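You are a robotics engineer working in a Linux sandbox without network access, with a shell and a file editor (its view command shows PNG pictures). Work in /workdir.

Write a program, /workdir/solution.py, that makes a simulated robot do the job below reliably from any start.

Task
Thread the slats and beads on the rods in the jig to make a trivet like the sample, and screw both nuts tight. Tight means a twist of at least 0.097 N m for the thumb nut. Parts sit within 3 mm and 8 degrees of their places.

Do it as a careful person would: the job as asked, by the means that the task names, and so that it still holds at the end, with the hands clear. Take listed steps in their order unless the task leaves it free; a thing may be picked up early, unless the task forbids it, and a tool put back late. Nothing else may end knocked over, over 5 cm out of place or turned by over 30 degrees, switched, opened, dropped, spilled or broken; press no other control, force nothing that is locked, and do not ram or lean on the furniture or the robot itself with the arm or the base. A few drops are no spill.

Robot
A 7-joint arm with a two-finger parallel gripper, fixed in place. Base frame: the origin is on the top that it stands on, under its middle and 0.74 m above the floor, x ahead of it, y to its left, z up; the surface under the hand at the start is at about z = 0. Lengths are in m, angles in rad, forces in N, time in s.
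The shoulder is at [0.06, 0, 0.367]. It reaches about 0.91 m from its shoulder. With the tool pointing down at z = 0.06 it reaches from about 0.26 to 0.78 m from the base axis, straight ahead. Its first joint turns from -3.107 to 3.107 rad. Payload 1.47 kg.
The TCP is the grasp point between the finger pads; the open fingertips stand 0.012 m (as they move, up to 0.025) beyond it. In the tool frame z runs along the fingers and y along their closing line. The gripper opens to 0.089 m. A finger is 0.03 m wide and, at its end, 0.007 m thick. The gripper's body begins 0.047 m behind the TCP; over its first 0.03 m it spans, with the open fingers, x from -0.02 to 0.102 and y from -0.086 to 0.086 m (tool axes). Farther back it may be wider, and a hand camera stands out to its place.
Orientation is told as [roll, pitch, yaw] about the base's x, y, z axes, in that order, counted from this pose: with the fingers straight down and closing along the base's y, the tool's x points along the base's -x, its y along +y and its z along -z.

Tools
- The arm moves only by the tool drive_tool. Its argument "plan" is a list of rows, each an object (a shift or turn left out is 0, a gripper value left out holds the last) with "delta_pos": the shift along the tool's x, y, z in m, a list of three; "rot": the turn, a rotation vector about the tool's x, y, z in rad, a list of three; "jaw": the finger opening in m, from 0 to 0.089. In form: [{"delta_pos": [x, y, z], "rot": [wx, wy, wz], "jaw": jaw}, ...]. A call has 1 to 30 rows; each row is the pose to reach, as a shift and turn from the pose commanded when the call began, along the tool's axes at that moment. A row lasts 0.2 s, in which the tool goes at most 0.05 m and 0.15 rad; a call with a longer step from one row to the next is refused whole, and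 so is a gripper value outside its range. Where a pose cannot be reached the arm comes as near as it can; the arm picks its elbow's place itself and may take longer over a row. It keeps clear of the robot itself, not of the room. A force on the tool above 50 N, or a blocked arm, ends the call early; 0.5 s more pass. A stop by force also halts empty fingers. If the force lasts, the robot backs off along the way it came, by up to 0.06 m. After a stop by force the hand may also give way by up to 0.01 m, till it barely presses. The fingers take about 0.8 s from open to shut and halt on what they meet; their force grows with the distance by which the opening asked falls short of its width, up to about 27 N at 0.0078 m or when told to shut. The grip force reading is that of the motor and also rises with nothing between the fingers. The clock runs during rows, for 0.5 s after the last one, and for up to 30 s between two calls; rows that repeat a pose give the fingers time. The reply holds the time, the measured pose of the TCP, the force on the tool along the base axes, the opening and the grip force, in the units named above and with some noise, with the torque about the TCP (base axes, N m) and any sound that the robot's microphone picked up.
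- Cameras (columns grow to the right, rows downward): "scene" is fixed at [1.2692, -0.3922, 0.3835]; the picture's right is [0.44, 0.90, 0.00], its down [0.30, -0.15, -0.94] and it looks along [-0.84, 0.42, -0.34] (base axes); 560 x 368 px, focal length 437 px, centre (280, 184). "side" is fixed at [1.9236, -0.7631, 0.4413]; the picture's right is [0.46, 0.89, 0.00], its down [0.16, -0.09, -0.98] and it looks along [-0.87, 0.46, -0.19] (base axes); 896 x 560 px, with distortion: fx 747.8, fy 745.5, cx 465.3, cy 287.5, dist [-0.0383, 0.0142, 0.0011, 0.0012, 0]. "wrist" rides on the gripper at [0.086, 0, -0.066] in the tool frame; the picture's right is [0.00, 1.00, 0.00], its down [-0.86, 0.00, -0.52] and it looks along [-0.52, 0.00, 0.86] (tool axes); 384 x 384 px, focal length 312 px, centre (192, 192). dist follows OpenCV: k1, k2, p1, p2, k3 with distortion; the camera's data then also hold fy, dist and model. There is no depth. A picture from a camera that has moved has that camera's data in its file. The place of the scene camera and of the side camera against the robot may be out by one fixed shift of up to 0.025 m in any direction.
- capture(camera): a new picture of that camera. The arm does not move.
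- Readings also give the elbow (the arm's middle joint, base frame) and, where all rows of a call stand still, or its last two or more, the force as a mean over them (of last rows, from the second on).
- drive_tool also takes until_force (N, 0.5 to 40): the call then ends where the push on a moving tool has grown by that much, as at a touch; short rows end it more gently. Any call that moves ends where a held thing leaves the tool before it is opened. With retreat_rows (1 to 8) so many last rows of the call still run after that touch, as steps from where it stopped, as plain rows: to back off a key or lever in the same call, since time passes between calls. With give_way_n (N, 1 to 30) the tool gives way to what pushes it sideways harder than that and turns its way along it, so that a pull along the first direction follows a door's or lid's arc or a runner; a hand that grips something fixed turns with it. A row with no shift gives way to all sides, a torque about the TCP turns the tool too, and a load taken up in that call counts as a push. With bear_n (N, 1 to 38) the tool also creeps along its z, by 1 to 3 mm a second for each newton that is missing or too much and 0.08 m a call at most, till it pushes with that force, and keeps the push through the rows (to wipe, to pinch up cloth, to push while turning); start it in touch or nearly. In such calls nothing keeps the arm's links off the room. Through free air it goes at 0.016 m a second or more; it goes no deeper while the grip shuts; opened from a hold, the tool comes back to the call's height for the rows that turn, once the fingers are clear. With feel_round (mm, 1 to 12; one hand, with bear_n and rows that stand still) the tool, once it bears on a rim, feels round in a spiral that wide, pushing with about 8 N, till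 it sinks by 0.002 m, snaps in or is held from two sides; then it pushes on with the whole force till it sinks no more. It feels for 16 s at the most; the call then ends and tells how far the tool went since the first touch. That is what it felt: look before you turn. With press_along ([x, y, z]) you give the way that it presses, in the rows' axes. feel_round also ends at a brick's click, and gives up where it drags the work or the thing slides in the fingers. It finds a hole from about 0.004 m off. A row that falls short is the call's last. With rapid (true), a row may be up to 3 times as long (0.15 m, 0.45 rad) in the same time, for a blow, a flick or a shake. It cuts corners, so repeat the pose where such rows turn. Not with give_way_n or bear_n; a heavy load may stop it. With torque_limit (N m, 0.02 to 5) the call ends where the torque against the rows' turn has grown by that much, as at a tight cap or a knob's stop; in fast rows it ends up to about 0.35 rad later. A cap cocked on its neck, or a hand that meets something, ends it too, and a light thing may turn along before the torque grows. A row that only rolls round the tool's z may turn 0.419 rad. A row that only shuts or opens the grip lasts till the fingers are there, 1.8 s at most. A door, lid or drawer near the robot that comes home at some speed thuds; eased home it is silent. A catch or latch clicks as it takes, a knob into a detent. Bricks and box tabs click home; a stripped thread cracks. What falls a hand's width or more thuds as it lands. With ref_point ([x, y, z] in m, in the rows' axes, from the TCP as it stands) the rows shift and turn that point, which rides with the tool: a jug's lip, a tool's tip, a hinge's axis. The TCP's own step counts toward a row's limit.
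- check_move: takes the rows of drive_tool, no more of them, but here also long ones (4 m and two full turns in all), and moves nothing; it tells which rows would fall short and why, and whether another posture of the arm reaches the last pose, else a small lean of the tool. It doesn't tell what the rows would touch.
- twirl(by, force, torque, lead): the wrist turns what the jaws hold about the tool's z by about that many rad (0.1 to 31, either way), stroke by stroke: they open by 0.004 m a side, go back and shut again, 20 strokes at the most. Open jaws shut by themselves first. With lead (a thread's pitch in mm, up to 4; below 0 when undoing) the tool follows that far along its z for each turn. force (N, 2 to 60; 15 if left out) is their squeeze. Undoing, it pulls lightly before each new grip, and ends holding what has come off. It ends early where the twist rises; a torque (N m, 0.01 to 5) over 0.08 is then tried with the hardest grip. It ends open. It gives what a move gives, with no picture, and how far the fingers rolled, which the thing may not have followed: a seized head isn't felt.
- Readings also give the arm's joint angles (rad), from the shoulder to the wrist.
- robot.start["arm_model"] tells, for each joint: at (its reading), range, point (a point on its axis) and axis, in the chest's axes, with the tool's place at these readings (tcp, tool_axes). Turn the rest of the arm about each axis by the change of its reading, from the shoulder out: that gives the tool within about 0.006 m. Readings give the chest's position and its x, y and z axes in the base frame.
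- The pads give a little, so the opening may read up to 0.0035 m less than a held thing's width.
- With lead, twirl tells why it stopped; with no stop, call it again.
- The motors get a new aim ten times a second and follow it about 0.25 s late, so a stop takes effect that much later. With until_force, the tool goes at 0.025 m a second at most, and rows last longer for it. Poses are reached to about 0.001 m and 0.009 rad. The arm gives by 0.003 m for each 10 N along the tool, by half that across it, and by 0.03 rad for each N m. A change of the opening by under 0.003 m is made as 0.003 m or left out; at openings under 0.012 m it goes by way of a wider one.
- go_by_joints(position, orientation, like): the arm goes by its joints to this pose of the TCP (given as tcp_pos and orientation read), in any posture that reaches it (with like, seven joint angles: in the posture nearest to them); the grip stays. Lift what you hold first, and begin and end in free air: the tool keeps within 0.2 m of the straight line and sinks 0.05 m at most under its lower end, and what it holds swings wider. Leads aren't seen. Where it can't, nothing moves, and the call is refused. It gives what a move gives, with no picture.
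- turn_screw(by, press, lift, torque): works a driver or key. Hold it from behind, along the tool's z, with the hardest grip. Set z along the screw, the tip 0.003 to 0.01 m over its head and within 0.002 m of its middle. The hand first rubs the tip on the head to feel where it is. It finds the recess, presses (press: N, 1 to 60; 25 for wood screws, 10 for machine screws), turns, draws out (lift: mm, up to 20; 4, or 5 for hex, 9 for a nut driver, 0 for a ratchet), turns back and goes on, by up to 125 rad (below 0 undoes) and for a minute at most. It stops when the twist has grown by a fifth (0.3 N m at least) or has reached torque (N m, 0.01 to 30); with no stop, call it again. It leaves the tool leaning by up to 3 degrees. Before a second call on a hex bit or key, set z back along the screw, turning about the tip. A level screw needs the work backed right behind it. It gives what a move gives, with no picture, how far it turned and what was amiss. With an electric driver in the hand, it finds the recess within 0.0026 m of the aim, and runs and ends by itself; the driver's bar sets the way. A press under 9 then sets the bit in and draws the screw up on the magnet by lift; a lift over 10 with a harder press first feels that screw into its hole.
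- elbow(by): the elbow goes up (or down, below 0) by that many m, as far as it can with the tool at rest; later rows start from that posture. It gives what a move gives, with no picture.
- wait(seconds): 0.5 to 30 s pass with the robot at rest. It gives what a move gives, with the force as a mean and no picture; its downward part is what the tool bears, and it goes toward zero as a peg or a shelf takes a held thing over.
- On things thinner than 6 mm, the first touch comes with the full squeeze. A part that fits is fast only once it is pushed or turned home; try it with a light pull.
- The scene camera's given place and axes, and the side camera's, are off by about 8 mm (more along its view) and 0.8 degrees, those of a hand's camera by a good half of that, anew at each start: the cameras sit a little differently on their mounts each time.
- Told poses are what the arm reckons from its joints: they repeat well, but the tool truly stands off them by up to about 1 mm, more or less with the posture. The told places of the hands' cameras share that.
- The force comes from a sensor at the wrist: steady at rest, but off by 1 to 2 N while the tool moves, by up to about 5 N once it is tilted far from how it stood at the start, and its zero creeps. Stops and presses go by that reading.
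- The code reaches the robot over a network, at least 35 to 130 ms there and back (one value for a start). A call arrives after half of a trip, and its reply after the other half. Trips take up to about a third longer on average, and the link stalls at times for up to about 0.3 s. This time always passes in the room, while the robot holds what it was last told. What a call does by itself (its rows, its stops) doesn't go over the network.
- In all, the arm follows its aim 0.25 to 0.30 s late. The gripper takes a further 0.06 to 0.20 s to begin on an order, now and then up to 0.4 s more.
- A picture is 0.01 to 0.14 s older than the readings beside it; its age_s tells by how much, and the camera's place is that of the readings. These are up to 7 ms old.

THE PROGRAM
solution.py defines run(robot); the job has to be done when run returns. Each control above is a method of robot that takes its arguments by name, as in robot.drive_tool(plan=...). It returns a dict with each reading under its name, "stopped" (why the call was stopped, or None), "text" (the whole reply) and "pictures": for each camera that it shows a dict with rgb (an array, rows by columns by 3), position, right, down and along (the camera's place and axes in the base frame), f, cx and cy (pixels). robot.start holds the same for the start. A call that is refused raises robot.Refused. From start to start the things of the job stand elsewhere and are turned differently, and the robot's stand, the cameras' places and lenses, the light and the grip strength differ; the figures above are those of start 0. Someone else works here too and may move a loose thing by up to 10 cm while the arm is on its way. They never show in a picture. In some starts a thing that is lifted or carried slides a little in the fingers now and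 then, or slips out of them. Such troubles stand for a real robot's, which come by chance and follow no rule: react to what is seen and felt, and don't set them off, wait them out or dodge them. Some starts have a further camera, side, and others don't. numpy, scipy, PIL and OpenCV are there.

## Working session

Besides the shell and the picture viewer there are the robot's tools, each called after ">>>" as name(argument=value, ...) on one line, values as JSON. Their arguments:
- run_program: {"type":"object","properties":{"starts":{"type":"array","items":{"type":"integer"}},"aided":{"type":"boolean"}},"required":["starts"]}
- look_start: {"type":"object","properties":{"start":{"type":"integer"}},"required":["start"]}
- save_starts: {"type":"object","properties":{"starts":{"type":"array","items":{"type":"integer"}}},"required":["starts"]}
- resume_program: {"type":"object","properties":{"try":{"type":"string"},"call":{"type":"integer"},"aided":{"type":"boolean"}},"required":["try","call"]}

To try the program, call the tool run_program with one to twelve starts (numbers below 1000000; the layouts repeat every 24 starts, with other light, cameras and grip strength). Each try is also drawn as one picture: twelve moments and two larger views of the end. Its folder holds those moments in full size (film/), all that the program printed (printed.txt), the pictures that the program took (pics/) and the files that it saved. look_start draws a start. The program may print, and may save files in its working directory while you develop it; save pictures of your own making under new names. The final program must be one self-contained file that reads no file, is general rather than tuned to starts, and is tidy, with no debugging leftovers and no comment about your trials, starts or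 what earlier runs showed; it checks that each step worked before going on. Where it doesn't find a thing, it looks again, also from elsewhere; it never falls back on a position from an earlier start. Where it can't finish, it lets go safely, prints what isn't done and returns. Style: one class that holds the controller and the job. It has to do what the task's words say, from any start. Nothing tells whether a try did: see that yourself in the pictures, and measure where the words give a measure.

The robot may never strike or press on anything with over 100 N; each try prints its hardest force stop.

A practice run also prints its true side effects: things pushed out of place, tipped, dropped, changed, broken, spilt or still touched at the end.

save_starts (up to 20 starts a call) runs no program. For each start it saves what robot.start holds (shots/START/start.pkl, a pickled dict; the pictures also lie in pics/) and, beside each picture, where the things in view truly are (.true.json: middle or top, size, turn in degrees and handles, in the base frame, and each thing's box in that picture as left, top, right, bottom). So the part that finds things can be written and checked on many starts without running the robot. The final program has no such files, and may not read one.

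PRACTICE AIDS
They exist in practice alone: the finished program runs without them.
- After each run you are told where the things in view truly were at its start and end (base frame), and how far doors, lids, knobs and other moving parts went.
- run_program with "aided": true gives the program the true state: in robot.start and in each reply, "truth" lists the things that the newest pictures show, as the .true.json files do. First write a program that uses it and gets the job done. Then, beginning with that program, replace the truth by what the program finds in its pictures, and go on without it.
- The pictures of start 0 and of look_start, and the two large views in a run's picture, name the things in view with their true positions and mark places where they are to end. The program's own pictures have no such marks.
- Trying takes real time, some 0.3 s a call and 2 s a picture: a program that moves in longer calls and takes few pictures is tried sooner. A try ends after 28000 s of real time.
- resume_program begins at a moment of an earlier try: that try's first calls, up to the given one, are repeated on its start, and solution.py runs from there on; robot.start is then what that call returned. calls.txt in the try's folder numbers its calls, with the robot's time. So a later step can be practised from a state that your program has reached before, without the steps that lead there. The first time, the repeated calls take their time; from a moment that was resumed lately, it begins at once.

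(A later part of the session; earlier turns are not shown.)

```bash
cd /workdir && cat src/g_build.py src/z_run.py; cat dev/mk.sh dev/e6.py dev/rec.py dev/calls.py
```

```text
    # ------------------------------------------------------------------ building

    def check_held(self):
        """Measure the part in the fingers from a picture; False if it does not show there."""
        view = self.look()
        part = self.placed(self.held, view.p, view.R)
        if part.kind in PROFILE:
            part.R = view.R * [1, -1, -1]
            best = self.fit(part, [view], [0.01, 0.001, 0, 0, 0, 0], (10, 6, 3, 2, 2))
        else:
            best = self.fit(part, [view], [0.01, 0.0005, 0.001, 0, 0, 0.005], holes=True)
            for x, pitch in product((0, -0.004, 0.004, -0.008, 0.008), (0, -0.06, 0.06, -0.12, 0.12)):
                if best.match > 0.62:
                    break
                slid = Record(**{**vars(part), "c": part.c + x * part.R[:, 0], "R": part.R @ turn([0, pitch, 0])})
                slid = self.fit(slid, [view], [0.01, 0.0005, 0.003, 0, 0.1, 0.005], holes=True)
                best = slid if slid.support > 1.1 * best.support else best
        if best.match > 0.5:
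            self.held = self.taken(best, view.p, view.R)
            self.held.c[1] = 0
        return best.match > 0.5

    def over_rods(self, place):
        """The tool's pose that holds the part just on the rods' tips."""
        R = hand(bearing(self.jig.R[:, 0]))
        if self.held.kind not in PROFILE:
            length = self.held.R[:, 0] * np.sign(self.held.R[0, 0])
            R = R @ turn([0, np.arcsin(length[2]), 0])
        return place + (ROD_TOP + HEIGHT[self.held.kind] / 2) * UP - R @ self.held.c, R

    def feel_for_hole(self):
        """Rub the held part round on the rod's tip. True if it sinks on to the rod."""
        height = self.p[2]
        self.read(self.robot.drive_tool(plan=[{}] * 2, bear_n=4, feel_round=2))
        self.aim = (self.p, self.R)
        return self.holding() and self.p[2] < height - 0.0025

    def start_on_rods(self, place, depth):
        """Bring the held part over its place and lower it by depth past the rods' tips."""
        p, R = self.over_rods(place)
        if not self.travel(p + 0.03 * UP - 0.07 * self.jig.R[:, 1], R):
            return False
        for x, y in ((0, 0), (0, 0), (2, 0), (-2, 0), (0, 2), (0, -2), (3.5, 0), (-3.5, 0)):
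            if not (self.holding() and self.check_held()):
                return False
            p, R = self.over_rods(place + self.jig.R @ [x, y, 0] / 1000)
            self.go(p + 0.015 * UP, R)
            self.settle(p + 0.006 * UP, R, until_force=4)
            if self.go(self.aim[0] - (0.006 + depth) * UP, until_force=4, step=0.002):
                return self.holding()
            felt = self.p[2] - ROD_TOP - HEIGHT[self.held.kind] / 2
            if self.held.kind == "nut" and self.holding() and self.feel_for_hole():
                return True
            if self.holding() and self.held.kind in PROFILE and abs(felt - self.held.c[2]) < 0.012:
                self.held.c[2] = felt
            self.go(self.aim[0] + 0.03 * UP)
        return False

    def thread(self, place, seat):
        """Thread the held part, carry it down as far as the hand can follow, and let it go."""
        if not self.start_on_rods(place, 0.005):
            return
        p, R = self.aim
        points = np.vstack([lattice(rod + seat * UP, rod + ROD_TOP * UP, 0.004) for rod in self.rods])
        lowest = seat + 0.0015 + HEIGHT[self.held.kind] / 2 - (R @ self.held.c)[2]
        while p[2] > lowest and self.clearance(p - 0.004 * UP, R, self.gap, points) > 0.002:
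            p = p - 0.001 * UP
        self.go(p, until_force=6, step=0.005)
        self.let_go()

    def seen_seated(self, kind, place, seat):
        """Look from the side whether a threaded part lies on its seat."""
        part = Record(kind=kind, c=place + (seat + HEIGHT[kind] / 2) * UP, R=self.jig.R)
        for side in (-1.5, -0.9):
            for view in self.view_of(part.c, bearing(self.jig.R[:, 0]) + side, (-0.3, 0), 0.29):
                if kind in PROFILE:
                    seen = self.fit(part, [view], [0.001, 0.001, 0.001, 0, 0, 0], (3, 2, 2))
                else:
                    seen = self.fit(part, [view], [0.001, 0.0003, 0.003, 0.02, 0.03, 0.003])
                if seen.match > 0.66 and abs(self.surface(seen)[:, 2].max() - seat - HEIGHT[kind]) < 0.003:
                    return True
        return False

    def pressed_home(self, place, top):
        """Press down from the side, astride the rod. True if the fingers land at the height top."""
        R, gap = hand(bearing(self.jig.R[:, 0]) - np.pi / 2, -0.72), 0.008
        p = place + top * UP - R @ [0.015, 0, TIP]
        above = p + (ROD_TOP + 0.015 - top) * UP
        if not self.travel(above, R, jaw=gap):
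            raise RuntimeError("the stack could not be reached")
        self.settle(above, R)
        if self.go(self.aim[0] + p - above - 0.006 * UP, until_force=8, step=0.005):
            return False
        if self.p[2] - p[2] > 0.004:
            raise RuntimeError("a part is jammed on the rods")
        return True

    def add(self, kind, rods):
        """Add one part to the stack, on the rods with these numbers."""
        place, seat = np.mean([self.rods[k] for k in rods], 0), max(self.stack[k] for k in rods)
        for _ in range(6):
            self.fetch(kind)
            self.thread(place, seat)
            if self.holding():
                self.put_down()
            elif self.seen_seated(kind, place, seat) or self.pressed_home(place, seat + HEIGHT[kind]):
                self.wanted[kind] -= 1
                for k in rods:
                    self.stack[k] = seat + HEIGHT[kind]
                return
            self.take_stock(self.overview())
        raise RuntimeError(f"a {kind} part could not be threaded")

    def nut_height(self, rod, guess):
        """Open the fingers round a nut on its rod and measure its height; None if it is gone."""
        self.set_jaw(0.024)
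        self.go(rod + (guess + NUT_GRIP) * UP, hand(bearing(rod - SHOULDER)))
        view = self.look()
        fits = [self.fit(Record(kind="nut", c=rod + (guess + shift) * UP, R=np.eye(3)), [view],
                         [0.0002, 0.0002, 0.01, 0, 0, 0], (6, 3, 2, 2)) for shift in (0, -0.003)]
        nut = max(fits, key=lambda fit: fit.match)
        return nut.c[2] if nut.match > 0.45 else None

    def grip_nut(self, rod, height, wound):
        """Grip a nut on its rod, with the wrist wound back by an angle."""
        self.settle(rod + (height + NUT_GRIP) * UP, hand(bearing(rod - SHOULDER) + wound), 0.0007)
        self.set_jaw(0)
        if abs(self.gap - WIDTH["nut"]) > 0.003:
            raise RuntimeError("the nut on the rod could not be gripped")

    def tighten(self, rod, height):
        """Turn a seated nut on in small steps till it is well past tight. Returns the twist."""
        self.set_jaw(0.024)
        self.go(self.aim[0], hand(bearing(rod - SHOULDER)))
        idle = np.mean([self.robot.wait(seconds=0.5)["ft_torque"][2] for _ in range(4)])
        self.grip_nut(rod, height, 1.5)
        last = twist = 0
        for step in range(120):
            now = self.read(self.robot.drive_tool(plan=[{"rot": [0, 0, 0.025]}] * 2))["ft_torque"][2] - idle
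            twist, last = max(twist, min(now, last)), now
            if twist > 1.5 * TIGHT or (step > 40 and twist < 0.04):
                break
        self.aim = (self.p, self.R)
        self.set_jaw(0.024)
        return twist

    def screw(self, rod):
        """Set the held nut on a rod and turn it tight. False if it did not get on the rod."""
        if not self.start_on_rods(rod, 0.0035):
            return False
        self.held = None
        height, seat = ROD_TOP + HEIGHT["nut"] / 2 - 0.004, max(self.stack) + HEIGHT["nut"] / 2
        for _ in range(18):
            height = self.nut_height(rod, height)
            if height is None:
                return False
            self.grip_nut(rod, height, STROKE / 2)
            p, R = self.aim
            sink = THREAD_PITCH * STROKE / (2 * np.pi) + 0.001 * (height > seat + 0.004)
            free = self.drive([(p - share * sink * UP, R @ turn(share * STROKE * UP)) for share in (0.5, 1)],
                              torque_limit=0.06)
            if not free and height < seat + 0.002 and self.tighten(rod, height) > 1.15 * TIGHT:
                return True
        raise RuntimeError("a nut would not turn tight")

    def fasten(self, rod):
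        """Fetch a nut and screw it tight on a rod."""
        for _ in range(5):
            self.fetch("nut")
            if self.screw(rod):
                self.wanted["nut"] -= 1
                return
            if self.holding():
                self.put_down()
            self.take_stock(self.overview())
        raise RuntimeError("a nut could not be set on its rod")

    def build(self):
        self.survey()
        self.make_room()
        for colour in ORDER:
            self.add("bead", [0])
            self.add("bead", [1])
            self.add(colour, [0, 1])
        for rod in self.rods:
            self.fasten(rod)

    def withdraw(self):
        """Set down what the hand holds and take the hand clear of the work."""
        if self.holding():
            try:
                self.put_down()
            except RuntimeError:
                self.go(self.aim[0] * [1, 1, 0], until_force=3, step=0.005)
                self.let_go()
        elif self.gap < 0.02:
            self.set_jaw(0.024)
        self.rise()

    def work(self):
        """Do the whole job, or say what is left of it."""
        try:
            self.build()
            print("The trivet is built and both nuts are tight.")
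        except (RuntimeError, self.robot.Refused) as problem:
            left = ", ".join(f"{count} x {kind}" for kind, count in self.wanted.items() if count)
            print(f"Not finished: {problem}. Still to be fitted: {left}.")
        self.withdraw()


def run(robot):
    TrivetMaker(robot).work()
#!/bin/bash
# build solution.py from src (+ optional experiment file)
cd /workdir
if [ -n "$1" ]; then cat src/[a-y]_*.py dev/rec.py $1 > solution.py; else cat src/*.py > solution.py; fi
python3 -m py_compile solution.py
def body(m):
    seen = m.seen_seated; count = [0]
    def seen2(kind, place, seat):
        count[0] += 1; o = seen(kind, place, seat)
        return o and count[0] not in (1, 3, 13)
    m.seen_seated = seen2
    tighten = m.tighten
    def tighten2(rod, height):
        o = tighten(rod, height)
        if rod is m.rods[0]:
            m.go(m.aim[0], hand(bearing(rod - SHOULDER))); m.grip_nut(rod, height, 1.5); t = []
            for k in range(60):
                m.read(m.robot.drive_tool(plan=[{'rot': [0, 0, 0.04]}] * 2)); t.append('%.2f/%.0f' % (m.reply['ft_torque'][2], m.gap * 1e4 - 139))
            note('ON', ' '.join(t)); m.aim = (m.p, m.R); m.set_jaw(0.024)
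        return o
    m.tighten = tighten2
    m.work()
def run(robot): _run(robot, body)


import pickle as _pickle, time as _time
class _Rec:
    """dev only: records every call"""
    def __init__(s, robot):
        s._r = robot; s.start = robot.start; s.Refused = robot.Refused
        s.log = [('start', {}, s._pack(robot.start))]
    def _pack(s, o):
        o = dict(o); o['pictures'] = {k: {**v, 'rgb': cv2.imencode('.png', v['rgb'])[1]} for k, v in o.get('pictures', {}).items() if k != 'side'}
        return o
    def __getattr__(s, name):
        def f(**kw):
            try: o = getattr(s._r, name)(**kw)
            except s.Refused as e: note('    REFUSED', name, str(e)[:200]); s.log.append(('refused', kw, {'pictures': {}})); raise
            for l in o['text'].split('\n'):
                if l.split(':')[0] not in _STD and 'as much as was asked' not in l and 'torque grew' not in l: note('    #%d TEXT' % len(s.log), l[:160])
            s.log.append((name, kw, s._pack(o))); return o
        return f
    def save(s): _pickle.dump(s.log, open('rec.pkl', 'wb'))
_STD = {'taken','clock','tcp_pos','orientation','ft_force','mean force','ft_torque','finger_gap','grip_force','joint angles','elbow','chest position','chest axes',"joints allow a turn about the tool's z of",'truth'}
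_notes = []
def note(*a):
    with np.printoptions(precision=2, suppress=True, linewidth=200): _notes.append(' '.join(str(x) for x in a))
def _fmt(x):
    if isinstance(x, Record):
        if hasattr(x, 'kind'):
            t = np.degrees(np.arccos(min(1, abs(x.R[2, 2]))))
            return '%s%s y%.0f t%.0f m%.2f h%.2f v%d' % (x.kind, (x.c * 1000).round(1), np.degrees(bearing(x.R[:, 0] if x.kind not in PROFILE else x.R[:, 2])), t, getattr(x, 'match', -1), getattr(x, 'holes', -1), len(getattr(x, 'views', [])))
        if hasattr(x, 'cost'):
            return 'pose%s tilt %.0f gap %.0f cost %.1f room %.1f sq %s' % ((x.p * 1000).round(0), np.degrees(np.arccos(-x.R[2, 2] * 0.999999)), x.gap * 1000, x.cost, x.room * 1000, getattr(x, 'square', None))
    if isinstance(x, np.ndarray) and x.size < 4: return str((x * 1000).round(1))
    if isinstance(x, (list, np.ndarray)) and len(x) > 2: return '[%d]' % len(x)
    if isinstance(x, float): return '%.4f' % x
    return str(x)[:40]
def _trace(m, r):
    depth = [0]
    def wrapm(name, extra=None):
        f = getattr(m, name, None)
        if f is None: return
        def g(*a, **k):
            depth[0] += 1; t = _time.process_time()
            try: o = f(*a, **k)
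            finally: depth[0] -= 1
            with np.printoptions(suppress=True):
                note(' ' * depth[0] + '#%d %s(%s) -> %s' % (len(r.log) - 1, name, ', '.join(_fmt(x) for x in a), _fmt(o)), extra() if extra else '', '[%.0fs]' % (_time.process_time() - t) if _time.process_time() - t > 8 else '')
            return o
        setattr(m, name, g)
    for n in ('put_down', 'seen_seated', 'screw', 'add', 'start_on_rods', 'grip_for', 'pressed_home', 'nut_height'): wrapm(n)
    def true_near():
        T = next((l[2]['truth'] for l in r.log[::-1] if l[2].get('truth')), [])
        T = [t for t in T if norm(np.array(t['centre']) - m.p) < 0.13]
        if not T: return ''
        t = min(T, key=lambda t: norm((np.array(t['centre']) - m.p)[:2]))
        return 'TRUE %s %s y%.0f t%.0f' % (t['name'], (np.array(t['centre']) * 1000).round(), t['yaw'], t['tilt'])
    wrapm('measure', true_near)
    wrapm('feel_for_hole', lambda: '%s %s' % (_fmt(m.p), m.reply['text'].split('\n')[-1][:150]))
    def twists():
        o = []
        for n, k, rep in r.log[-2::-1]:
            if n != 'drive_tool' or k['plan'][0].get('rot') != [0, 0, 0.025]: break
            o.insert(0, '%.2f' % rep['ft_torque'][2])
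        return ' '.join(o) + ' grip %s F %s' % (r.log[-2][2]['grip_force'], r.log[-2][2]['ft_force'])
    wrapm('tighten', twists)
    wrapm('pick', lambda: 'gap %.1f held %s' % (m.gap * 1000, _fmt(m.held)))
    wrapm('check_held', lambda: _fmt(m.held))
    wrapm('measure_jig', lambda: 'mount %s rods %s %s' % ((m.mount * 1000).round(1), _fmt(m.rods[0]), _fmt(m.rods[1])))
    wrapm('take_stock', lambda: ''.join('\n      ' + _fmt(p) for p in m.loose))
    sw = m.swing
    def swing(p, R):
        n = len(r.log); o = sw(p, R)
        if not o or abs(m.joints[2]) > 0.6: note('    #%d swing' % (len(r.log) - 1), o, r.log[-1][0], p * 1000, m.joints, str(m.reply['stopped'])[:90])
        return o
    m.swing = swing
    d = m.drive
    def drive(*a, **k):
        o = d(*a, **k)
        if not o: note('    #%d drive stopped at' % (len(r.log) - 1), m.p * 1000, 'aim', a[0][-1][0] * 1000, 'F', m.force, str(m.reply['stopped'])[:90])
        return o
    m.drive = drive
def _run(robot, body):
    r = _Rec(robot); m = TrivetMaker(r); m.rec = r; _trace(m, r)
    try: body(m)
    except Exception:
        import traceback; note(traceback.format_exc()); print('EXC', traceback.format_exc().splitlines()[-1])
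    finally:
        r.save(); open('notes.txt', 'w').write('\n'.join(_notes) + '\n')
import sys
from replay import *
R=Replay(sys.argv[1])
for i in range(int(sys.argv[2]),int(sys.argv[3])+1):
    n,k,o=R.log[i]
    if 'tcp_pos' in o: print(i,n[:5],len(k.get('plan',[])),[r['jaw'] for r in k.get('plan',[]) if 'jaw' in r][:1],(np.array(o['tcp_pos'])*1000).round(1),np.round(o['orientation'],2),'gap',o['finger_gap'],'g',o['grip_force'],'F',o['ft_force'],o['ft_torque'],'t',o['clock'],str(o['stopped'])[:30])
    else: print(i,n)
```

```bash
cd /workdir && ls runs | tail -12; cat dev/replay.py; cat dev/dbg.py; cat dev/truth.py; cd dev; python3 calls.py 017_start18 755 774; tail -30 ../runs/017_start18/notes.txt
```

```text
009_start1
010_start1
011_start1
012_start1
013_start1
014_start1
015_start1
016_start1
017_start1
017_start18
017_start4
017_start9
import sys,pickle,cv2,numpy as np,glob,importlib.util
sys.path.insert(0,'/workdir/dev')
def load_src():
    src=''.join(open(f).read() for f in sorted(glob.glob('/workdir/src/[a-y]_*.py')))
    open('/tmp/sol_dev.py','w').write(src)
    sp=importlib.util.spec_from_file_location('sol','/tmp/sol_dev.py');m=importlib.util.module_from_spec(sp);sp.loader.exec_module(m);return m
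def unpack(o):
    o=dict(o);o['pictures']={k:{**v,'rgb':cv2.imdecode(v['rgb'],1)} for k,v in o['pictures'].items()};return o
class Replay:
    Refused=KeyError
    def __init__(s,run):
        s.log=pickle.load(open(f'/workdir/runs/{run}/rec.pkl','rb'));s.start=unpack(s.log[0][2]);s.i=0
    def __getattr__(s,name):
        def f(**kw):
            s.i+=1
            if s.i<len(s.log) and s.log[s.i][0]=='refused': raise KeyError('refused')
            if s.i>=len(s.log) or s.log[s.i][0]!=name: raise EOFError(f'replay diverged at {s.i}: {name}')
            return unpack(s.log[s.i][2])
        return f
from maps import *
import os
def state(r,fresh=False):
    """maker after calibration (cached) and a function giving the view of call i"""
    R=Replay(r); f=f'/tmp/state_{r}.pkl'
    m=TrivetMaker(R)
    if os.path.exists(f) and not fresh: vars(m).update(pickle.load(open(f,'rb')))
    else:
        m.take_stock=lambda v: None
        m.survey(); del m.take_stock
        pickle.dump({k:v for k,v in vars(m).items() if k!='robot'},open(f,'wb'))
    def view(i):
        j=max(k for k in range(i) if 'finger_gap' in R.log[k][2]); m.read(R.log[j][2])
        pic=unpack(R.log[i][2])['pictures']['wrist']; v=m.view(pic); v.rgb=pic['rgb']; v.i=i; return v
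    m.log=R.log; m.caps=[i for i,l in enumerate(R.log) if l[0]=='capture']
    return m,view
def over(m,v,parts,k=3,w=60,at=None):
    c=m.project(v,parts[0].c) if at is None else np.array(at); x0,y0=(c-w).round().astype(int)
    rgb=v.rgb.copy(); rgb[~v.clear]=rgb[~v.clear]*0.75+[0,0,30]
    im=cv2.resize(cv2.getRectSubPix(rgb,(2*w+1,2*w+1),(float(x0+w),float(y0+w)))[...,::-1],None,fx=k,fy=k,interpolation=cv2.INTER_CUBIC)
    im=(255*(im/255.)**0.7).astype(np.uint8)
    for p,col in zip(parts,((0,0,255),(0,255,0),(255,255,0))):
        own,_,_=m.outline(v,p)
        for q in m.project(v,own@p.R.T+p.c): cv2.circle(im,tuple(((q-[x0,y0]+0.5)*k).astype(int)),1,col,-1)
    cv2.putText(im,str(v.i),(3,14),0,0.5,(0,255,255),1)
    return im
def save(ims,cols,name='dbg'): cv2.imwrite(f'/workdir/view/{name}.png',mont(ims,cols))
np.set_printoptions(precision=2,suppress=True,linewidth=180)
import json,pickle,glob,numpy as np
def truth(s):
    T={}
    for f in glob.glob(f'/workdir/shots/{s}/pics/*.true.json'):
        for t in json.load(open(f))['things']:
            T[(t['name'],tuple(t['centre']))]=t
    return sorted(T.values(),key=lambda t:t['name'])
if __name__=='__main__':
  for s in range(24):
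    d=pickle.load(open(f'/workdir/shots/{s}/start.pkl','rb'))
    T=truth(s)
    print('==',s,d['tcp_pos'],d['orientation'],d['chest position'],list(d['pictures']),d['pictures']['wrist']['f'], len(T))
    print('  beads',' '.join('(%.0f,%.0f,%.0f%s)'%(*(np.array(t['centre'])*1000),'' if t['tilt']==0 else ' T%d'%t['tilt']) for t in T if 'bead' in t['name']))
    print('  nuts',' '.join('(%.0f,%.0f,%.0f%s)'%(*(np.array(t['centre'])*1000),'' if t['tilt']==0 else ' T%d'%t['tilt']) for t in T if 'nut' in t['name']))
    print('  slats',' '.join('%s(%.0f,%.0f,%.0f y%d%s)'%(t['name'][0],*(np.array(t['centre'])*1000),t['yaw'],'' if t['tilt']==0 else ' T%d'%t['tilt']) for t in T if 'slat' in t['name']))
    print('  sizes',{(t['name'],tuple(t['size'])) for t in T})
755 capture
756 drive 3 [] [ 261.8 -247.3   72.7] [ 0.    0.   -1.32] gap 0.0289 g 0.0 F [0.3, 0.5, -0.2] [-0.1, 0.04, -0.01] t 1166.6 None
757 capture
758 drive 2 [0.028999999999999998] [ 261.5 -246.2   72.8] [ 0.    0.   -1.27] gap 0.0289 g 0.0 F [0.5, 0.3, -0.1] [-0.06, 0.08, -0.01] t 1168.3 None
759 drive 1 [] [ 260.6 -245.6   47.2] [ 0.    0.   -1.27] gap 0.0289 g 0.1 F [0.3, 0.4, -0.2] [-0.1, 0.04, -0.02] t 1170.0 None
760 drive 5 [] [ 261.1 -246.    27.7] [ 0.    0.   -1.27] gap 0.0289 g 0.0 F [-0.1, 0.4, -0.2] [-0.08, -0.02, -0.01] t 1171.7 None
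761 drive 2 [0] [ 261.1 -246.    27.7] [ 0.    0.   -1.27] gap 0.014 g 22.4 F [0.2, 0.2, 0.1] [-0.07, 0.02, -0.02] t 1173.2 None
762 drive 8 [] [ 260.3 -245.7  287.7] [ 0.    0.   -1.27] gap 0.014 g 22.5 F [0.1, 0.2, -0.3] [-0.05, 0.01, -0.02] t 1176.2 None
763 refused
764 drive 20 [] [ 410.4 -252.6  289.9] [0.   1.04 2.52] gap 0.014 g 22.8 F [0.4, 0.9, 0.2] [-0.07, 0.07, -0.14] t 1181.0 None
765 drive 7 [] [ 409.5 -252.6  142.4] [0.   1.05 2.52] gap 0.014 g 22.9 F [0.9, 1.1, 0.0] [-0.08, 0.09, -0.19] t 1183.0 None
766 drive 5 [] [ 409.3 -252.7  289.9] [0.   1.05 2.52] gap 0.014 g 23.1 F [0.5, 1.1, 0.1] [-0.08, 0.07, -0.17] t 1185.4 None
767 refused
768 drive 2 [] [ 409.4 -252.7  289.7] [0.   1.05 2.52] gap 0.014 g 23.6 F [0.3, 1.2, 0.1] [-0.09, 0.06, -0.16] t 1186.6 None
769 drive 7 [] [ 410.8 -253.5  135.3] [-0.    1.04  2.52] gap 0.014 g 22.9 F [0.7, 1.3, 0.0] [-0.11, 0.06, -0.19] t 1188.9 None
770 drive 28 [] [ 410.7 -253.3  130.8] [-0.01  1.03  2.51] gap 0.014 g 22.6 F [0.6, 0.9, 0.3] [-0.06, 0.08, -0.14] t 1190.0 None
771 drive 2 [0.026000000000000002] [ 410.9 -253.3  130.9] [-0.01  1.03  2.51] gap 0.0259 g 0.0 F [0.6, 1.0, 0.2] [-0.09, 0.06, -0.16] t 1191.5 None
772 drive 5 [] [ 411.1 -252.9  285.3] [-0.01  1.03  2.5 ] gap 0.0259 g 0.1 F [0.3, 0.7, 0.1] [-0.07, 0.03, -0.12] t 1193.5 None
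 #569 grip_for(nut[ 360.4 -240.5    8.6] y0 t0 m0.96 h0.00 v0) -> pose[ 360. -240.   28.] tilt 0 gap 29 cost 0.0 room 20.0 sq True  
#573 pick(nut[ 360.4 -240.5    8.6] y0 t0 m0.96 h0.00 v0) -> True gap 14.9 held nut[-0.5  0.  20. ] y0 t0 m0.96 h0.00 v0 
  #577 check_held() -> True nut[-0.8  0.  20. ] y12 t0 m0.94 h0.00 v0 
 #580 start_on_rods([482.1 -72.1   0. ], 0.0035) -> True  
 #583 nut_height([482.1 -72.1   0. ], 0.1786) -> 0.1784  
 #590 nut_height([482.1 -72.1   0. ], 0.1784) -> 0.1773  
 #597 nut_height([482.1 -72.1   0. ], 0.1773) -> 0.1767  
 #604 nut_height([482.1 -72.1   0. ], 0.1767) -> 0.1760  
 #611 nut_height([482.1 -72.1   0. ], 0.1760) -> 0.1755  
 #618 nut_height([482.1 -72.1   0. ], 0.1755) -> 0.1748  
 #625 nut_height([482.1 -72.1   0. ], 0.1748) -> 0.1743  
 #632 nut_height([482.1 -72.1   0. ], 0.1743) -> 0.1735  
    #635 drive stopped at [482.3 -72.  193.6] aim [482.07 -72.11 192.8 ] F [-0.2  0.2  0.4] stopped in row 16: the torque grew by the amount asked; the commanded pose is now the meas
 #683 tighten([482.1 -72.1   0. ], 0.1735) -> 0.1500 0.04 0.04 0.04 0.04 0.04 0.04 0.05 0.05 0.03 0.04 0.05 0.05 0.05 0.05 0.06 0.06 0.07 0.06 0.06 0.07 0.08 0.06 0.09 0.08 0.09 0.10 0.09 0.09 0.11 0.11 0.14 0.10 0.13 0.12 0.12 0.16 0.12 0.14 0.14 grip 22.8 F [-0.2, 0.1, 0.1] 
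ON 0.01/1 0.07/1 0.11/1 0.14/1 0.14/4 0.13/4 0.15/4 0.09/10 0.10/10 0.09/10 0.08/10 0.10/10 0.08/10 0.06/10 0.04/10 0.04/10 0.02/10 0.00/10 0.00/4 -0.01/4 -0.04/1 0.02/1 0.07/1 0.11/1 0.14/1 0.12/4 0.13/4 0.12/10 0.12/10 0.08/10 0.08/10 0.08/10 0.06/10 0.06/10 0.06/10 0.05/10 0.03/10 0.02/10 0.01/10 -0.02/4 -0.04/4 -0.03/1 0.03/1 0.08/1 0.12/1 0.16/4 0.13/4 0.12/4 0.12/10 0.13/10 0.09/10 0.08/10 0.08/10 0.07/10 0.07/10 0.05/10 0.04/10 0.03/10 0.02/10 0.01/10
#747 screw([482.1 -72.1   0. ]) -> True  
 #747 grip_for(nut[ 264.3 -256.6    7.5] y105 t90 m0.80 h0.00 v6) -> pose[ 262. -247.   27.] tilt 0 gap 29 cost 1.4 room 20.0 sq True  
 #757 measure(nut[ 263.6 -255.1    7.5] y107 t90 m0.87 h0.00 v6, [3]) -> True  
 #757 grip_for(nut[ 263.6 -255.1    7.5] y107 t90 m0.87 h0.00 v6) -> pose[ 261. -246.   27.] tilt 0 gap 29 cost 1.4 room 18.7 sq True  
#761 pick(nut[ 263.6 -255.1    7.5] y107 t90 m0.87 h0.00 v6) -> True gap 14.0 held nut[-9.5  0.  20.2] y-0 t90 m0.87 h0.00 v6 
    REFUSED go_by_joints it found no way there; nothing moved
    #765 TEXT out of reach, approached as far as the arm can: row 4 (row 4: joint 5 at its end (1 is at the shoulder); short by 0.006 m and 0.0 rad)
    #765 drive stopped at [ 409.5 -252.6  142.4] aim [ 409.67 -252.54   59.5 ] F [0.9 1.1 0. ] None
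    REFUSED go_by_joints it found no way there; nothing moved
    #768 swing True drive_tool [ 409.67 -252.54  289.5 ] [-1.65 -0.85  1.23  2.78  2.45  0.54 -1.8 ] None
    #769 TEXT out of reach, approached as far as the arm can: row 5 (row 5: joint 5 at its end (1 is at the shoulder); short by 0.037 m and 0.0 rad)
    #769 drive stopped at [ 410.8 -253.5  135.3] aim [ 409.67 -252.54   59.5 ] F [0.7 1.3 0. ] None
    #770 TEXT out of reach, approached as far as the arm can: row 2 (row 2: joint 5 at its end (1 is at the shoulder); short by 0.005 m and 0.0 rad)
    #770 drive stopped at [ 410.7 -253.3  130.8] aim [ 410.8 -253.5    0. ] F [0.6 0.9 0.3] None
    #771 TEXT heard: thudTraceback (most recent call last):
  File "/workdir/dev/calls.py", line 5, in <module>
    n,k,o=R.log[i]
          ~~~~~^^^
IndexError: list index out of range
```

```bash
cd /workdir && head -120 runs/017_start4/notes.txt | cut -c1-260
```

```text
    REFUSED go_by_joints it found no way there; nothing moved
#47 measure_jig([13], [6]) -> None mount [ 0.1 -3.   0.8 -7.9 -2.7  3.5] rods [482.3 -71.7   0. ] [578.5 -71.7   0. ] 
#47 take_stock([17]) -> None 
      pale[ 668.5 -164.7   13.7] y171 t7 m0.80 h1.02 v7
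      dark[ 584.4 -279.8    7.5] y3 t0 m0.81 h0.94 v6
      dark[577.   76.6   7.5] y146 t0 m0.80 h1.04 v6
      pale[778.8 -44.9  16.4] y12 t8 m0.83 h1.02 v5
      pale[729.6 102.    7.5] y74 t90 m0.86 h0.05 v5
      nut[ 259.8 -113.    20.6] y0 t0 m0.91 h0.00 v10
      nut[ 481.4 -267.1    8.6] y0 t0 m0.91 h0.00 v7
      bead[ 402.5 -131.6    6.3] y0 t0 m0.93 h1.24 v12
      bead[367.9  41.9   6.3] y0 t0 m0.94 h0.89 v12
      bead[ 539.8 -138.4    6.3] y0 t0 m0.89 h0.60 v11
      bead[ 496.3 -186.     6.3] y0 t0 m0.94 h0.68 v10
      bead[163.9 -59.6   6.3] y0 t0 m0.93 h0.80 v10
      bead[ 436.1 -173.6    6.3] y0 t0 m0.93 h0.78 v9
      bead[ 333.1 -236.3    6.3] y0 t0 m0.93 h0.74 v8
      bead[271.9  62.3   6.3] y0 t0 m0.94 h0.81 v8
      bead[ 180.1 -102.5    6.3] y0 t0 m0.93 h0.83 v8
      bead[ 140.7 -180.6    6.3] y0 t0 m0.94 h0.73 v8 
  #47 grip_for(bead[ 539.8 -138.4    6.3] y0 t0 m0.89 h0.60 v11) -> pose[ 540. -138.   28.] tilt 0 gap 28 cost 0.3 room 4.5 sq True  
  #55 measure(bead[ 540.4 -138.5    6.3] y0 t0 m0.87 h1.55 v11, [namespace(p=array([ 0.53981777, -0.1784) -> True TRUE black bead [ 539. -139.    6.] y107 t0 
  #55 grip_for(bead[ 540.4 -138.5    6.3] y0 t0 m0.87 h1.55 v11) -> pose[ 540. -139.   28.] tilt 0 gap 28 cost 0.3 room 4.5 sq True  
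 #59 pick(bead[ 540.4 -138.5    6.3] y0 t0 m0.87 h1.55 v11) -> True gap 13.3 held bead[-0.8  0.  22. ] y-0 t0 m0.87 h1.55 v11 
  #63 check_held() -> True bead[ 0.6  0.  22. ] y-96 t0 m0.98 h1.55 v11 
 #66 start_on_rods([482.3 -71.7   0. ], 0.0050) -> True  
 #72 seen_seated(bead, [482.3 -71.7   0. ], 0.0265) -> True  
    #79 drive stopped at [482.5 -77.6  68.5] aim [482.26 -76.9   61.79] F [-0.7 -0.1  1.3] stopped in row 2: the force on the tool changed by as much as was asked; the commanded pos
 #79 pressed_home([482.3 -71.7   0. ], 0.0391) -> True  
#79 add(bead, [0]) -> None  
  #79 grip_for(bead[ 402.5 -131.6    6.3] y0 t0 m0.93 h1.24 v12) -> pose[ 403. -132.   28.] tilt 0 gap 28 cost 0.0 room 7.6 sq True  
  #89 measure(bead[ 402.8 -131.8    6.3] y0 t0 m0.90 h1.39 v12, [3]) -> True TRUE black bead [ 402. -132.    6.] y174 t0 
  #89 grip_for(bead[ 402.8 -131.8    6.3] y0 t0 m0.90 h1.39 v12) -> pose[ 403. -132.   28.] tilt 0 gap 28 cost 0.0 room 7.6 sq True  
 #94 pick(bead[ 402.8 -131.8    6.3] y0 t0 m0.90 h1.39 v12) -> True gap 13.7 held bead[-0.   0.  22.3] y-45 t0 m0.90 h1.39 v12 
  #98 check_held() -> True bead[-0.6  0.  22.3] y90 t0 m0.98 h1.39 v12 
 #101 start_on_rods([578.5 -71.7   0. ], 0.0050) -> True  
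 #107 seen_seated(bead, [578.5 -71.7   0. ], 0.0265) -> True  
#107 add(bead, [1]) -> None  
  #107 grip_for(pale[ 668.5 -164.7   13.7] y171 t7 m0.80 h1.02 v7) -> pose[ 667. -167.   35.] tilt 7 gap 30 cost 0.1 room 6.4 sq True  
  #117 measure(pale[ 668.7 -165.4   12.8] y171 t4 m0.92 h1.34 v7, [3]) -> True TRUE pale slat [ 668. -166.   13.] y-9 t4 
  #117 grip_for(pale[ 668.7 -165.4   12.8] y171 t4 m0.92 h1.34 v7) -> pose[ 667. -165.   34.] tilt 4 gap 30 cost 0.1 room 7.1 sq True  
 #121 pick(pale[ 668.7 -165.4   12.8] y171 t4 m0.92 h1.34 v7) -> True gap 15.9 held pale[ 0.2  0.  21. ] y180 t0 m0.92 h1.34 v7 
  #125 check_held() -> True pale[-0.2  0.  21.9] y-180 t0 m0.74 h1.34 v7 
 #128 start_on_rods([530.4 -71.7   0. ], 0.0050) -> True  
 #134 seen_seated(pale, [530.4 -71.7   0. ], 0.0391) -> True  
    #143 drive stopped at [531.1 -77.4  83.3] aim [530.7  -77.1   76.41] F [-1.2  0.   1.9] stopped in row 29: the force on the tool changed by as much as was asked; the commanded po
 #143 pressed_home([530.4 -71.7   0. ], 0.0541) -> True  
#143 add(pale, [0, 1]) -> None  
  #143 grip_for(bead[ 436.1 -173.6    6.3] y0 t0 m0.93 h0.78 v9) -> pose[ 436. -174.   28.] tilt 0 gap 28 cost 0.0 room 20.0 sq True  
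  #153 measure(bead[ 436.7 -173.8    6.3] y0 t0 m0.85 h1.38 v9, [3]) -> True TRUE black bead [ 436. -174.    6.] y92 t0 
  #153 grip_for(bead[ 436.7 -173.8    6.3] y0 t0 m0.85 h1.38 v9) -> pose[ 437. -174.   28.] tilt 0 gap 28 cost 0.0 room 20.0 sq True  
 #157 pick(bead[ 436.7 -173.8    6.3] y0 t0 m0.85 h1.38 v9) -> True gap 13.7 held bead[ 0.5  0.  21.7] y90 t0 m0.85 h1.38 v9 
  #161 check_held() -> True bead[ 0.2  0.  21.7] y76 t0 m0.98 h1.38 v9 
 #164 start_on_rods([482.3 -71.7   0. ], 0.0050) -> True  
 #170 seen_seated(bead, [482.3 -71.7   0. ], 0.0541) -> True  
#170 add(bead, [0]) -> None  
  #170 grip_for(bead[ 496.3 -186.     6.3] y0 t0 m0.94 h0.68 v10) -> pose[ 496. -186.   28.] tilt 0 gap 28 cost 0.0 room 20.0 sq True  
  #180 measure(bead[ 496.7 -186.2    6.3] y0 t0 m0.87 h1.39 v10, [3]) -> True TRUE black bead [ 496. -186.    6.] y9 t0 
  #180 grip_for(bead[ 496.7 -186.2    6.3] y0 t0 m0.87 h1.39 v10) -> pose[ 497. -186.   28.] tilt 0 gap 28 cost 0.0 room 20.0 sq True  
 #184 pick(bead[ 496.7 -186.2    6.3] y0 t0 m0.87 h1.39 v10) -> True gap 14.4 held bead[ 0.2  0.  22. ] y-45 t0 m0.87 h1.39 v10 
  #188 check_held() -> True bead[ 0.6  0.  22. ] y88 t0 m0.97 h1.39 v10 
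 #191 start_on_rods([578.5 -71.7   0. ], 0.0050) -> True  
 #197 seen_seated(bead, [578.5 -71.7   0. ], 0.0541) -> True  
#197 add(bead, [1]) -> None  
  #197 grip_for(dark[577.   76.6   7.5] y146 t0 m0.80 h1.04 v6) -> pose[577.  77.  28.] tilt 0 gap 30 cost 0.4 room 20.0 sq True  
  #207 measure(dark[577.5  76.4   7.5] y146 t0 m0.83 h1.53 v6, [3]) -> True TRUE dark slat [577.  76.   8.] y146 t0 
  #207 grip_for(dark[577.5  76.4   7.5] y146 t0 m0.83 h1.53 v6) -> pose[577.  76.  28.] tilt 0 gap 30 cost 0.4 room 20.0 sq True  
 #211 pick(dark[577.5  76.4   7.5] y146 t0 m0.83 h1.53 v6) -> True gap 15.9 held dark[-0.1  0.  20.9] y180 t0 m0.83 h1.53 v6 
  #215 check_held() -> True dark[-0.2  0.  22.1] y-180 t0 m0.79 h1.53 v6 
 #218 start_on_rods([530.4 -71.7   0. ], 0.0050) -> True  
 #224 seen_seated(dark, [530.4 -71.7   0. ], 0.0667) -> True  
#224 add(dark, [0, 1]) -> None  
  #224 grip_for(bead[367.9  41.9   6.3] y0 t0 m0.94 h0.89 v12) -> pose[368.  42.  28.] tilt 0 gap 28 cost 0.0 room 10.4 sq True  
  #231 measure(bead[368.5  42.    6.3] y0 t0 m0.89 h1.36 v12, [namespace(p=array([0.37350983, 0.002355) -> True TRUE black bead [368.  42.   6.] y173 t0 
  #231 grip_for(bead[368.5  42.    6.3] y0 t0 m0.89 h1.36 v12) -> pose[368.  42.  28.] tilt 0 gap 28 cost 0.0 room 10.2 sq True  
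 #235 pick(bead[368.5  42.    6.3] y0 t0 m0.89 h1.36 v12) -> True gap 13.7 held bead[-0.2  0.  21.9] y-90 t0 m0.89 h1.36 v12 
  #239 check_held() -> True bead[ 0.4  0.  21.9] y-95 t0 m0.97 h1.36 v12 
 #242 start_on_rods([482.3 -71.7   0. ], 0.0050) -> True  
 #248 seen_seated(bead, [482.3 -71.7   0. ], 0.0817) -> True  
#248 add(bead, [0]) -> None  
  #248 grip_for(bead[ 333.1 -236.3    6.3] y0 t0 m0.93 h0.74 v8) -> pose[ 333. -236.   28.] tilt 0 gap 28 cost 0.0 room 17.2 sq True  
  #258 measure(bead[ 333.5 -236.6    6.3] y0 t0 m0.83 h1.61 v8, [3]) -> True TRUE black bead [ 333. -237.    6.] y61 t0 
  #258 grip_for(bead[ 333.5 -236.6    6.3] y0 t0 m0.83 h1.61 v8) -> pose[ 333. -237.   28.] tilt 0 gap 28 cost 0.0 room 17.5 sq True  
 #262 pick(bead[ 333.5 -236.6    6.3] y0 t0 m0.83 h1.61 v8) -> True gap 14.1 held bead[-0.5  0.  22.2] y-90 t0 m0.83 h1.61 v8 
  #266 check_held() -> True bead[ 0.2  0.  22.2] y-43 t0 m0.98 h1.61 v8 
 #270 start_on_rods([578.5 -71.7   0. ], 0.0050) -> True  
 #276 seen_seated(bead, [578.5 -71.7   0. ], 0.0817) -> True  
#276 add(bead, [1]) -> None  
  #276 grip_for(pale[778.8 -44.9  16.4] y12 t8 m0.83 h1.02 v5) -> pose[780. -48.  37.] tilt 11 gap 30 cost 3.8 room 4.8 sq False  
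  #286 measure(pale[779.1 -46.   17.5] y12 t0 m0.88 h1.41 v5, [3]) -> True TRUE pale slat [778. -47.  18.] y12 t0 
  #286 grip_for(pale[779.1 -46.   17.5] y12 t0 m0.88 h1.41 v5) -> pose[761. -50.  42.] tilt 0 gap 30 cost 2.2 room 4.8 sq True  
  #295 measure(pale[779.8 -45.9  17.5] y12 t0 m0.93 h1.23 v5, [3]) -> True TRUE pale slat [778. -47.  18.] y12 t0 
  #295 grip_for(pale[779.8 -45.9  17.5] y12 t0 m0.93 h1.23 v5) -> pose[781. -46.  39.] tilt 14 gap 30 cost 4.3 room 7.0 sq False  
 #301 pick(pale[779.8 -45.9  17.5] y12 t0 m0.93 h1.23 v5) -> True gap 15.9 held pale[-6.9  0.  20.8] y0 t14 m0.93 h1.23 v5 
    #305 drive stopped at [602.4 159.5  29. ] aim [601.81 159.57  23.3 ] F [-0.6 -0.2  0. ] stopped in row 19: the force on the tool changed by as much as was asked; the commanded po
 #307 put_down() -> None  
  #307 grip_for(pale[729.6 102.    7.5] y74 t90 m0.86 h0.05 v5) -> pose[730. 102.  35.] tilt 0 gap 29 cost 0.6 room 20.0 sq True  
  #317 measure(pale[729.4 102.    7.5] y74 t90 m0.70 h0.05 v5, [3]) -> True TRUE pale slat [729. 101.   8.] y74 t90 
  #317 grip_for(pale[729.4 102.    7.5] y74 t90 m0.70 h0.05 v5) -> pose[729. 102.  35.] tilt 0 gap 29 cost 0.6 room 20.0 sq True  
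 #324 pick(pale[729.4 102.    7.5] y74 t90 m0.70 h0.05 v5) -> True gap 14.8 held pale[ 0.3  0.  27.4] y0 t90 m0.70 h0.05 v5 
    #328 drive stopped at [499.3 218.8  27.8] aim [499.15 218.55  21.88] F [-0.1  0.1  0.4] stopped in row 19: the force on the tool changed by as much as was asked; the commanded po
 #330 put_down() -> None  
    REFUSED go_by_joints it found no way there; nothing moved
 #353 take_stock([10]) -> None 
      dark[ 584.5 -279.6    7.5] y3 t0 m0.77 h1.01 v3
      pale[499.4 236.5   7.5] y-1 t0 m0.92 h0.81 v2
      pale[599.2 160.6   7.5] y167 t0 m0.90 h0.92 v3
      nut[ 260.1 -112.9   20.6] y0 t0 m0.85 h0.00 v5
      nut[ 481.5 -267.1    8.6] y0 t0 m0.83 h0.00 v3
      bead[163.8 -59.6   6.3] y0 t0 m0.93 h0.87 v4
      bead[271.6  62.4   6.3] y0 t0 m0.94 h0.79 v4
      bead[ 140.8 -180.5    6.3] y0 t0 m0.91 h0.78 v3
      bead[ 180.1 -102.5    6.3] y0 t0 m0.93 h0.82 v3 
  #353 grip_for(pale[599.2 160.6   7.5] y167 t0 m0.90 h0.92 v3) -> pose[599. 161.  28.] tilt 0 gap 30 cost 0.3 room 20.0 sq True  
  #362 measure(pale[599.6 160.4   7.5] y167 t0 m0.75 h1.28 v3, [3]) -> True TRUE pale slat [599. 160.   8.] y-14 t0 
  #362 grip_for(pale[599.6 160.4   7.5] y167 t0 m0.75 h1.28 v3) -> pose[600. 160.  28.] tilt 0 gap 30 cost 0.3 room 20.0 sq True  
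 #366 pick(pale[599.6 160.4   7.5] y167 t0 m0.75 h1.28 v3) -> True gap 15.9 held pale[ 0.2  0.  21.3] y180 t0 m0.75 h1.28 v3 
  #370 check_held() -> True pale[ 0.2  0.  22.3] y-180 t0 m0.72 h1.28 v3 
 #373 start_on_rods([530.4 -71.7   0. ], 0.0050) -> True  
 #379 seen_seated(pale, [530.4 -71.7   0. ], 0.0943) -> True  
```

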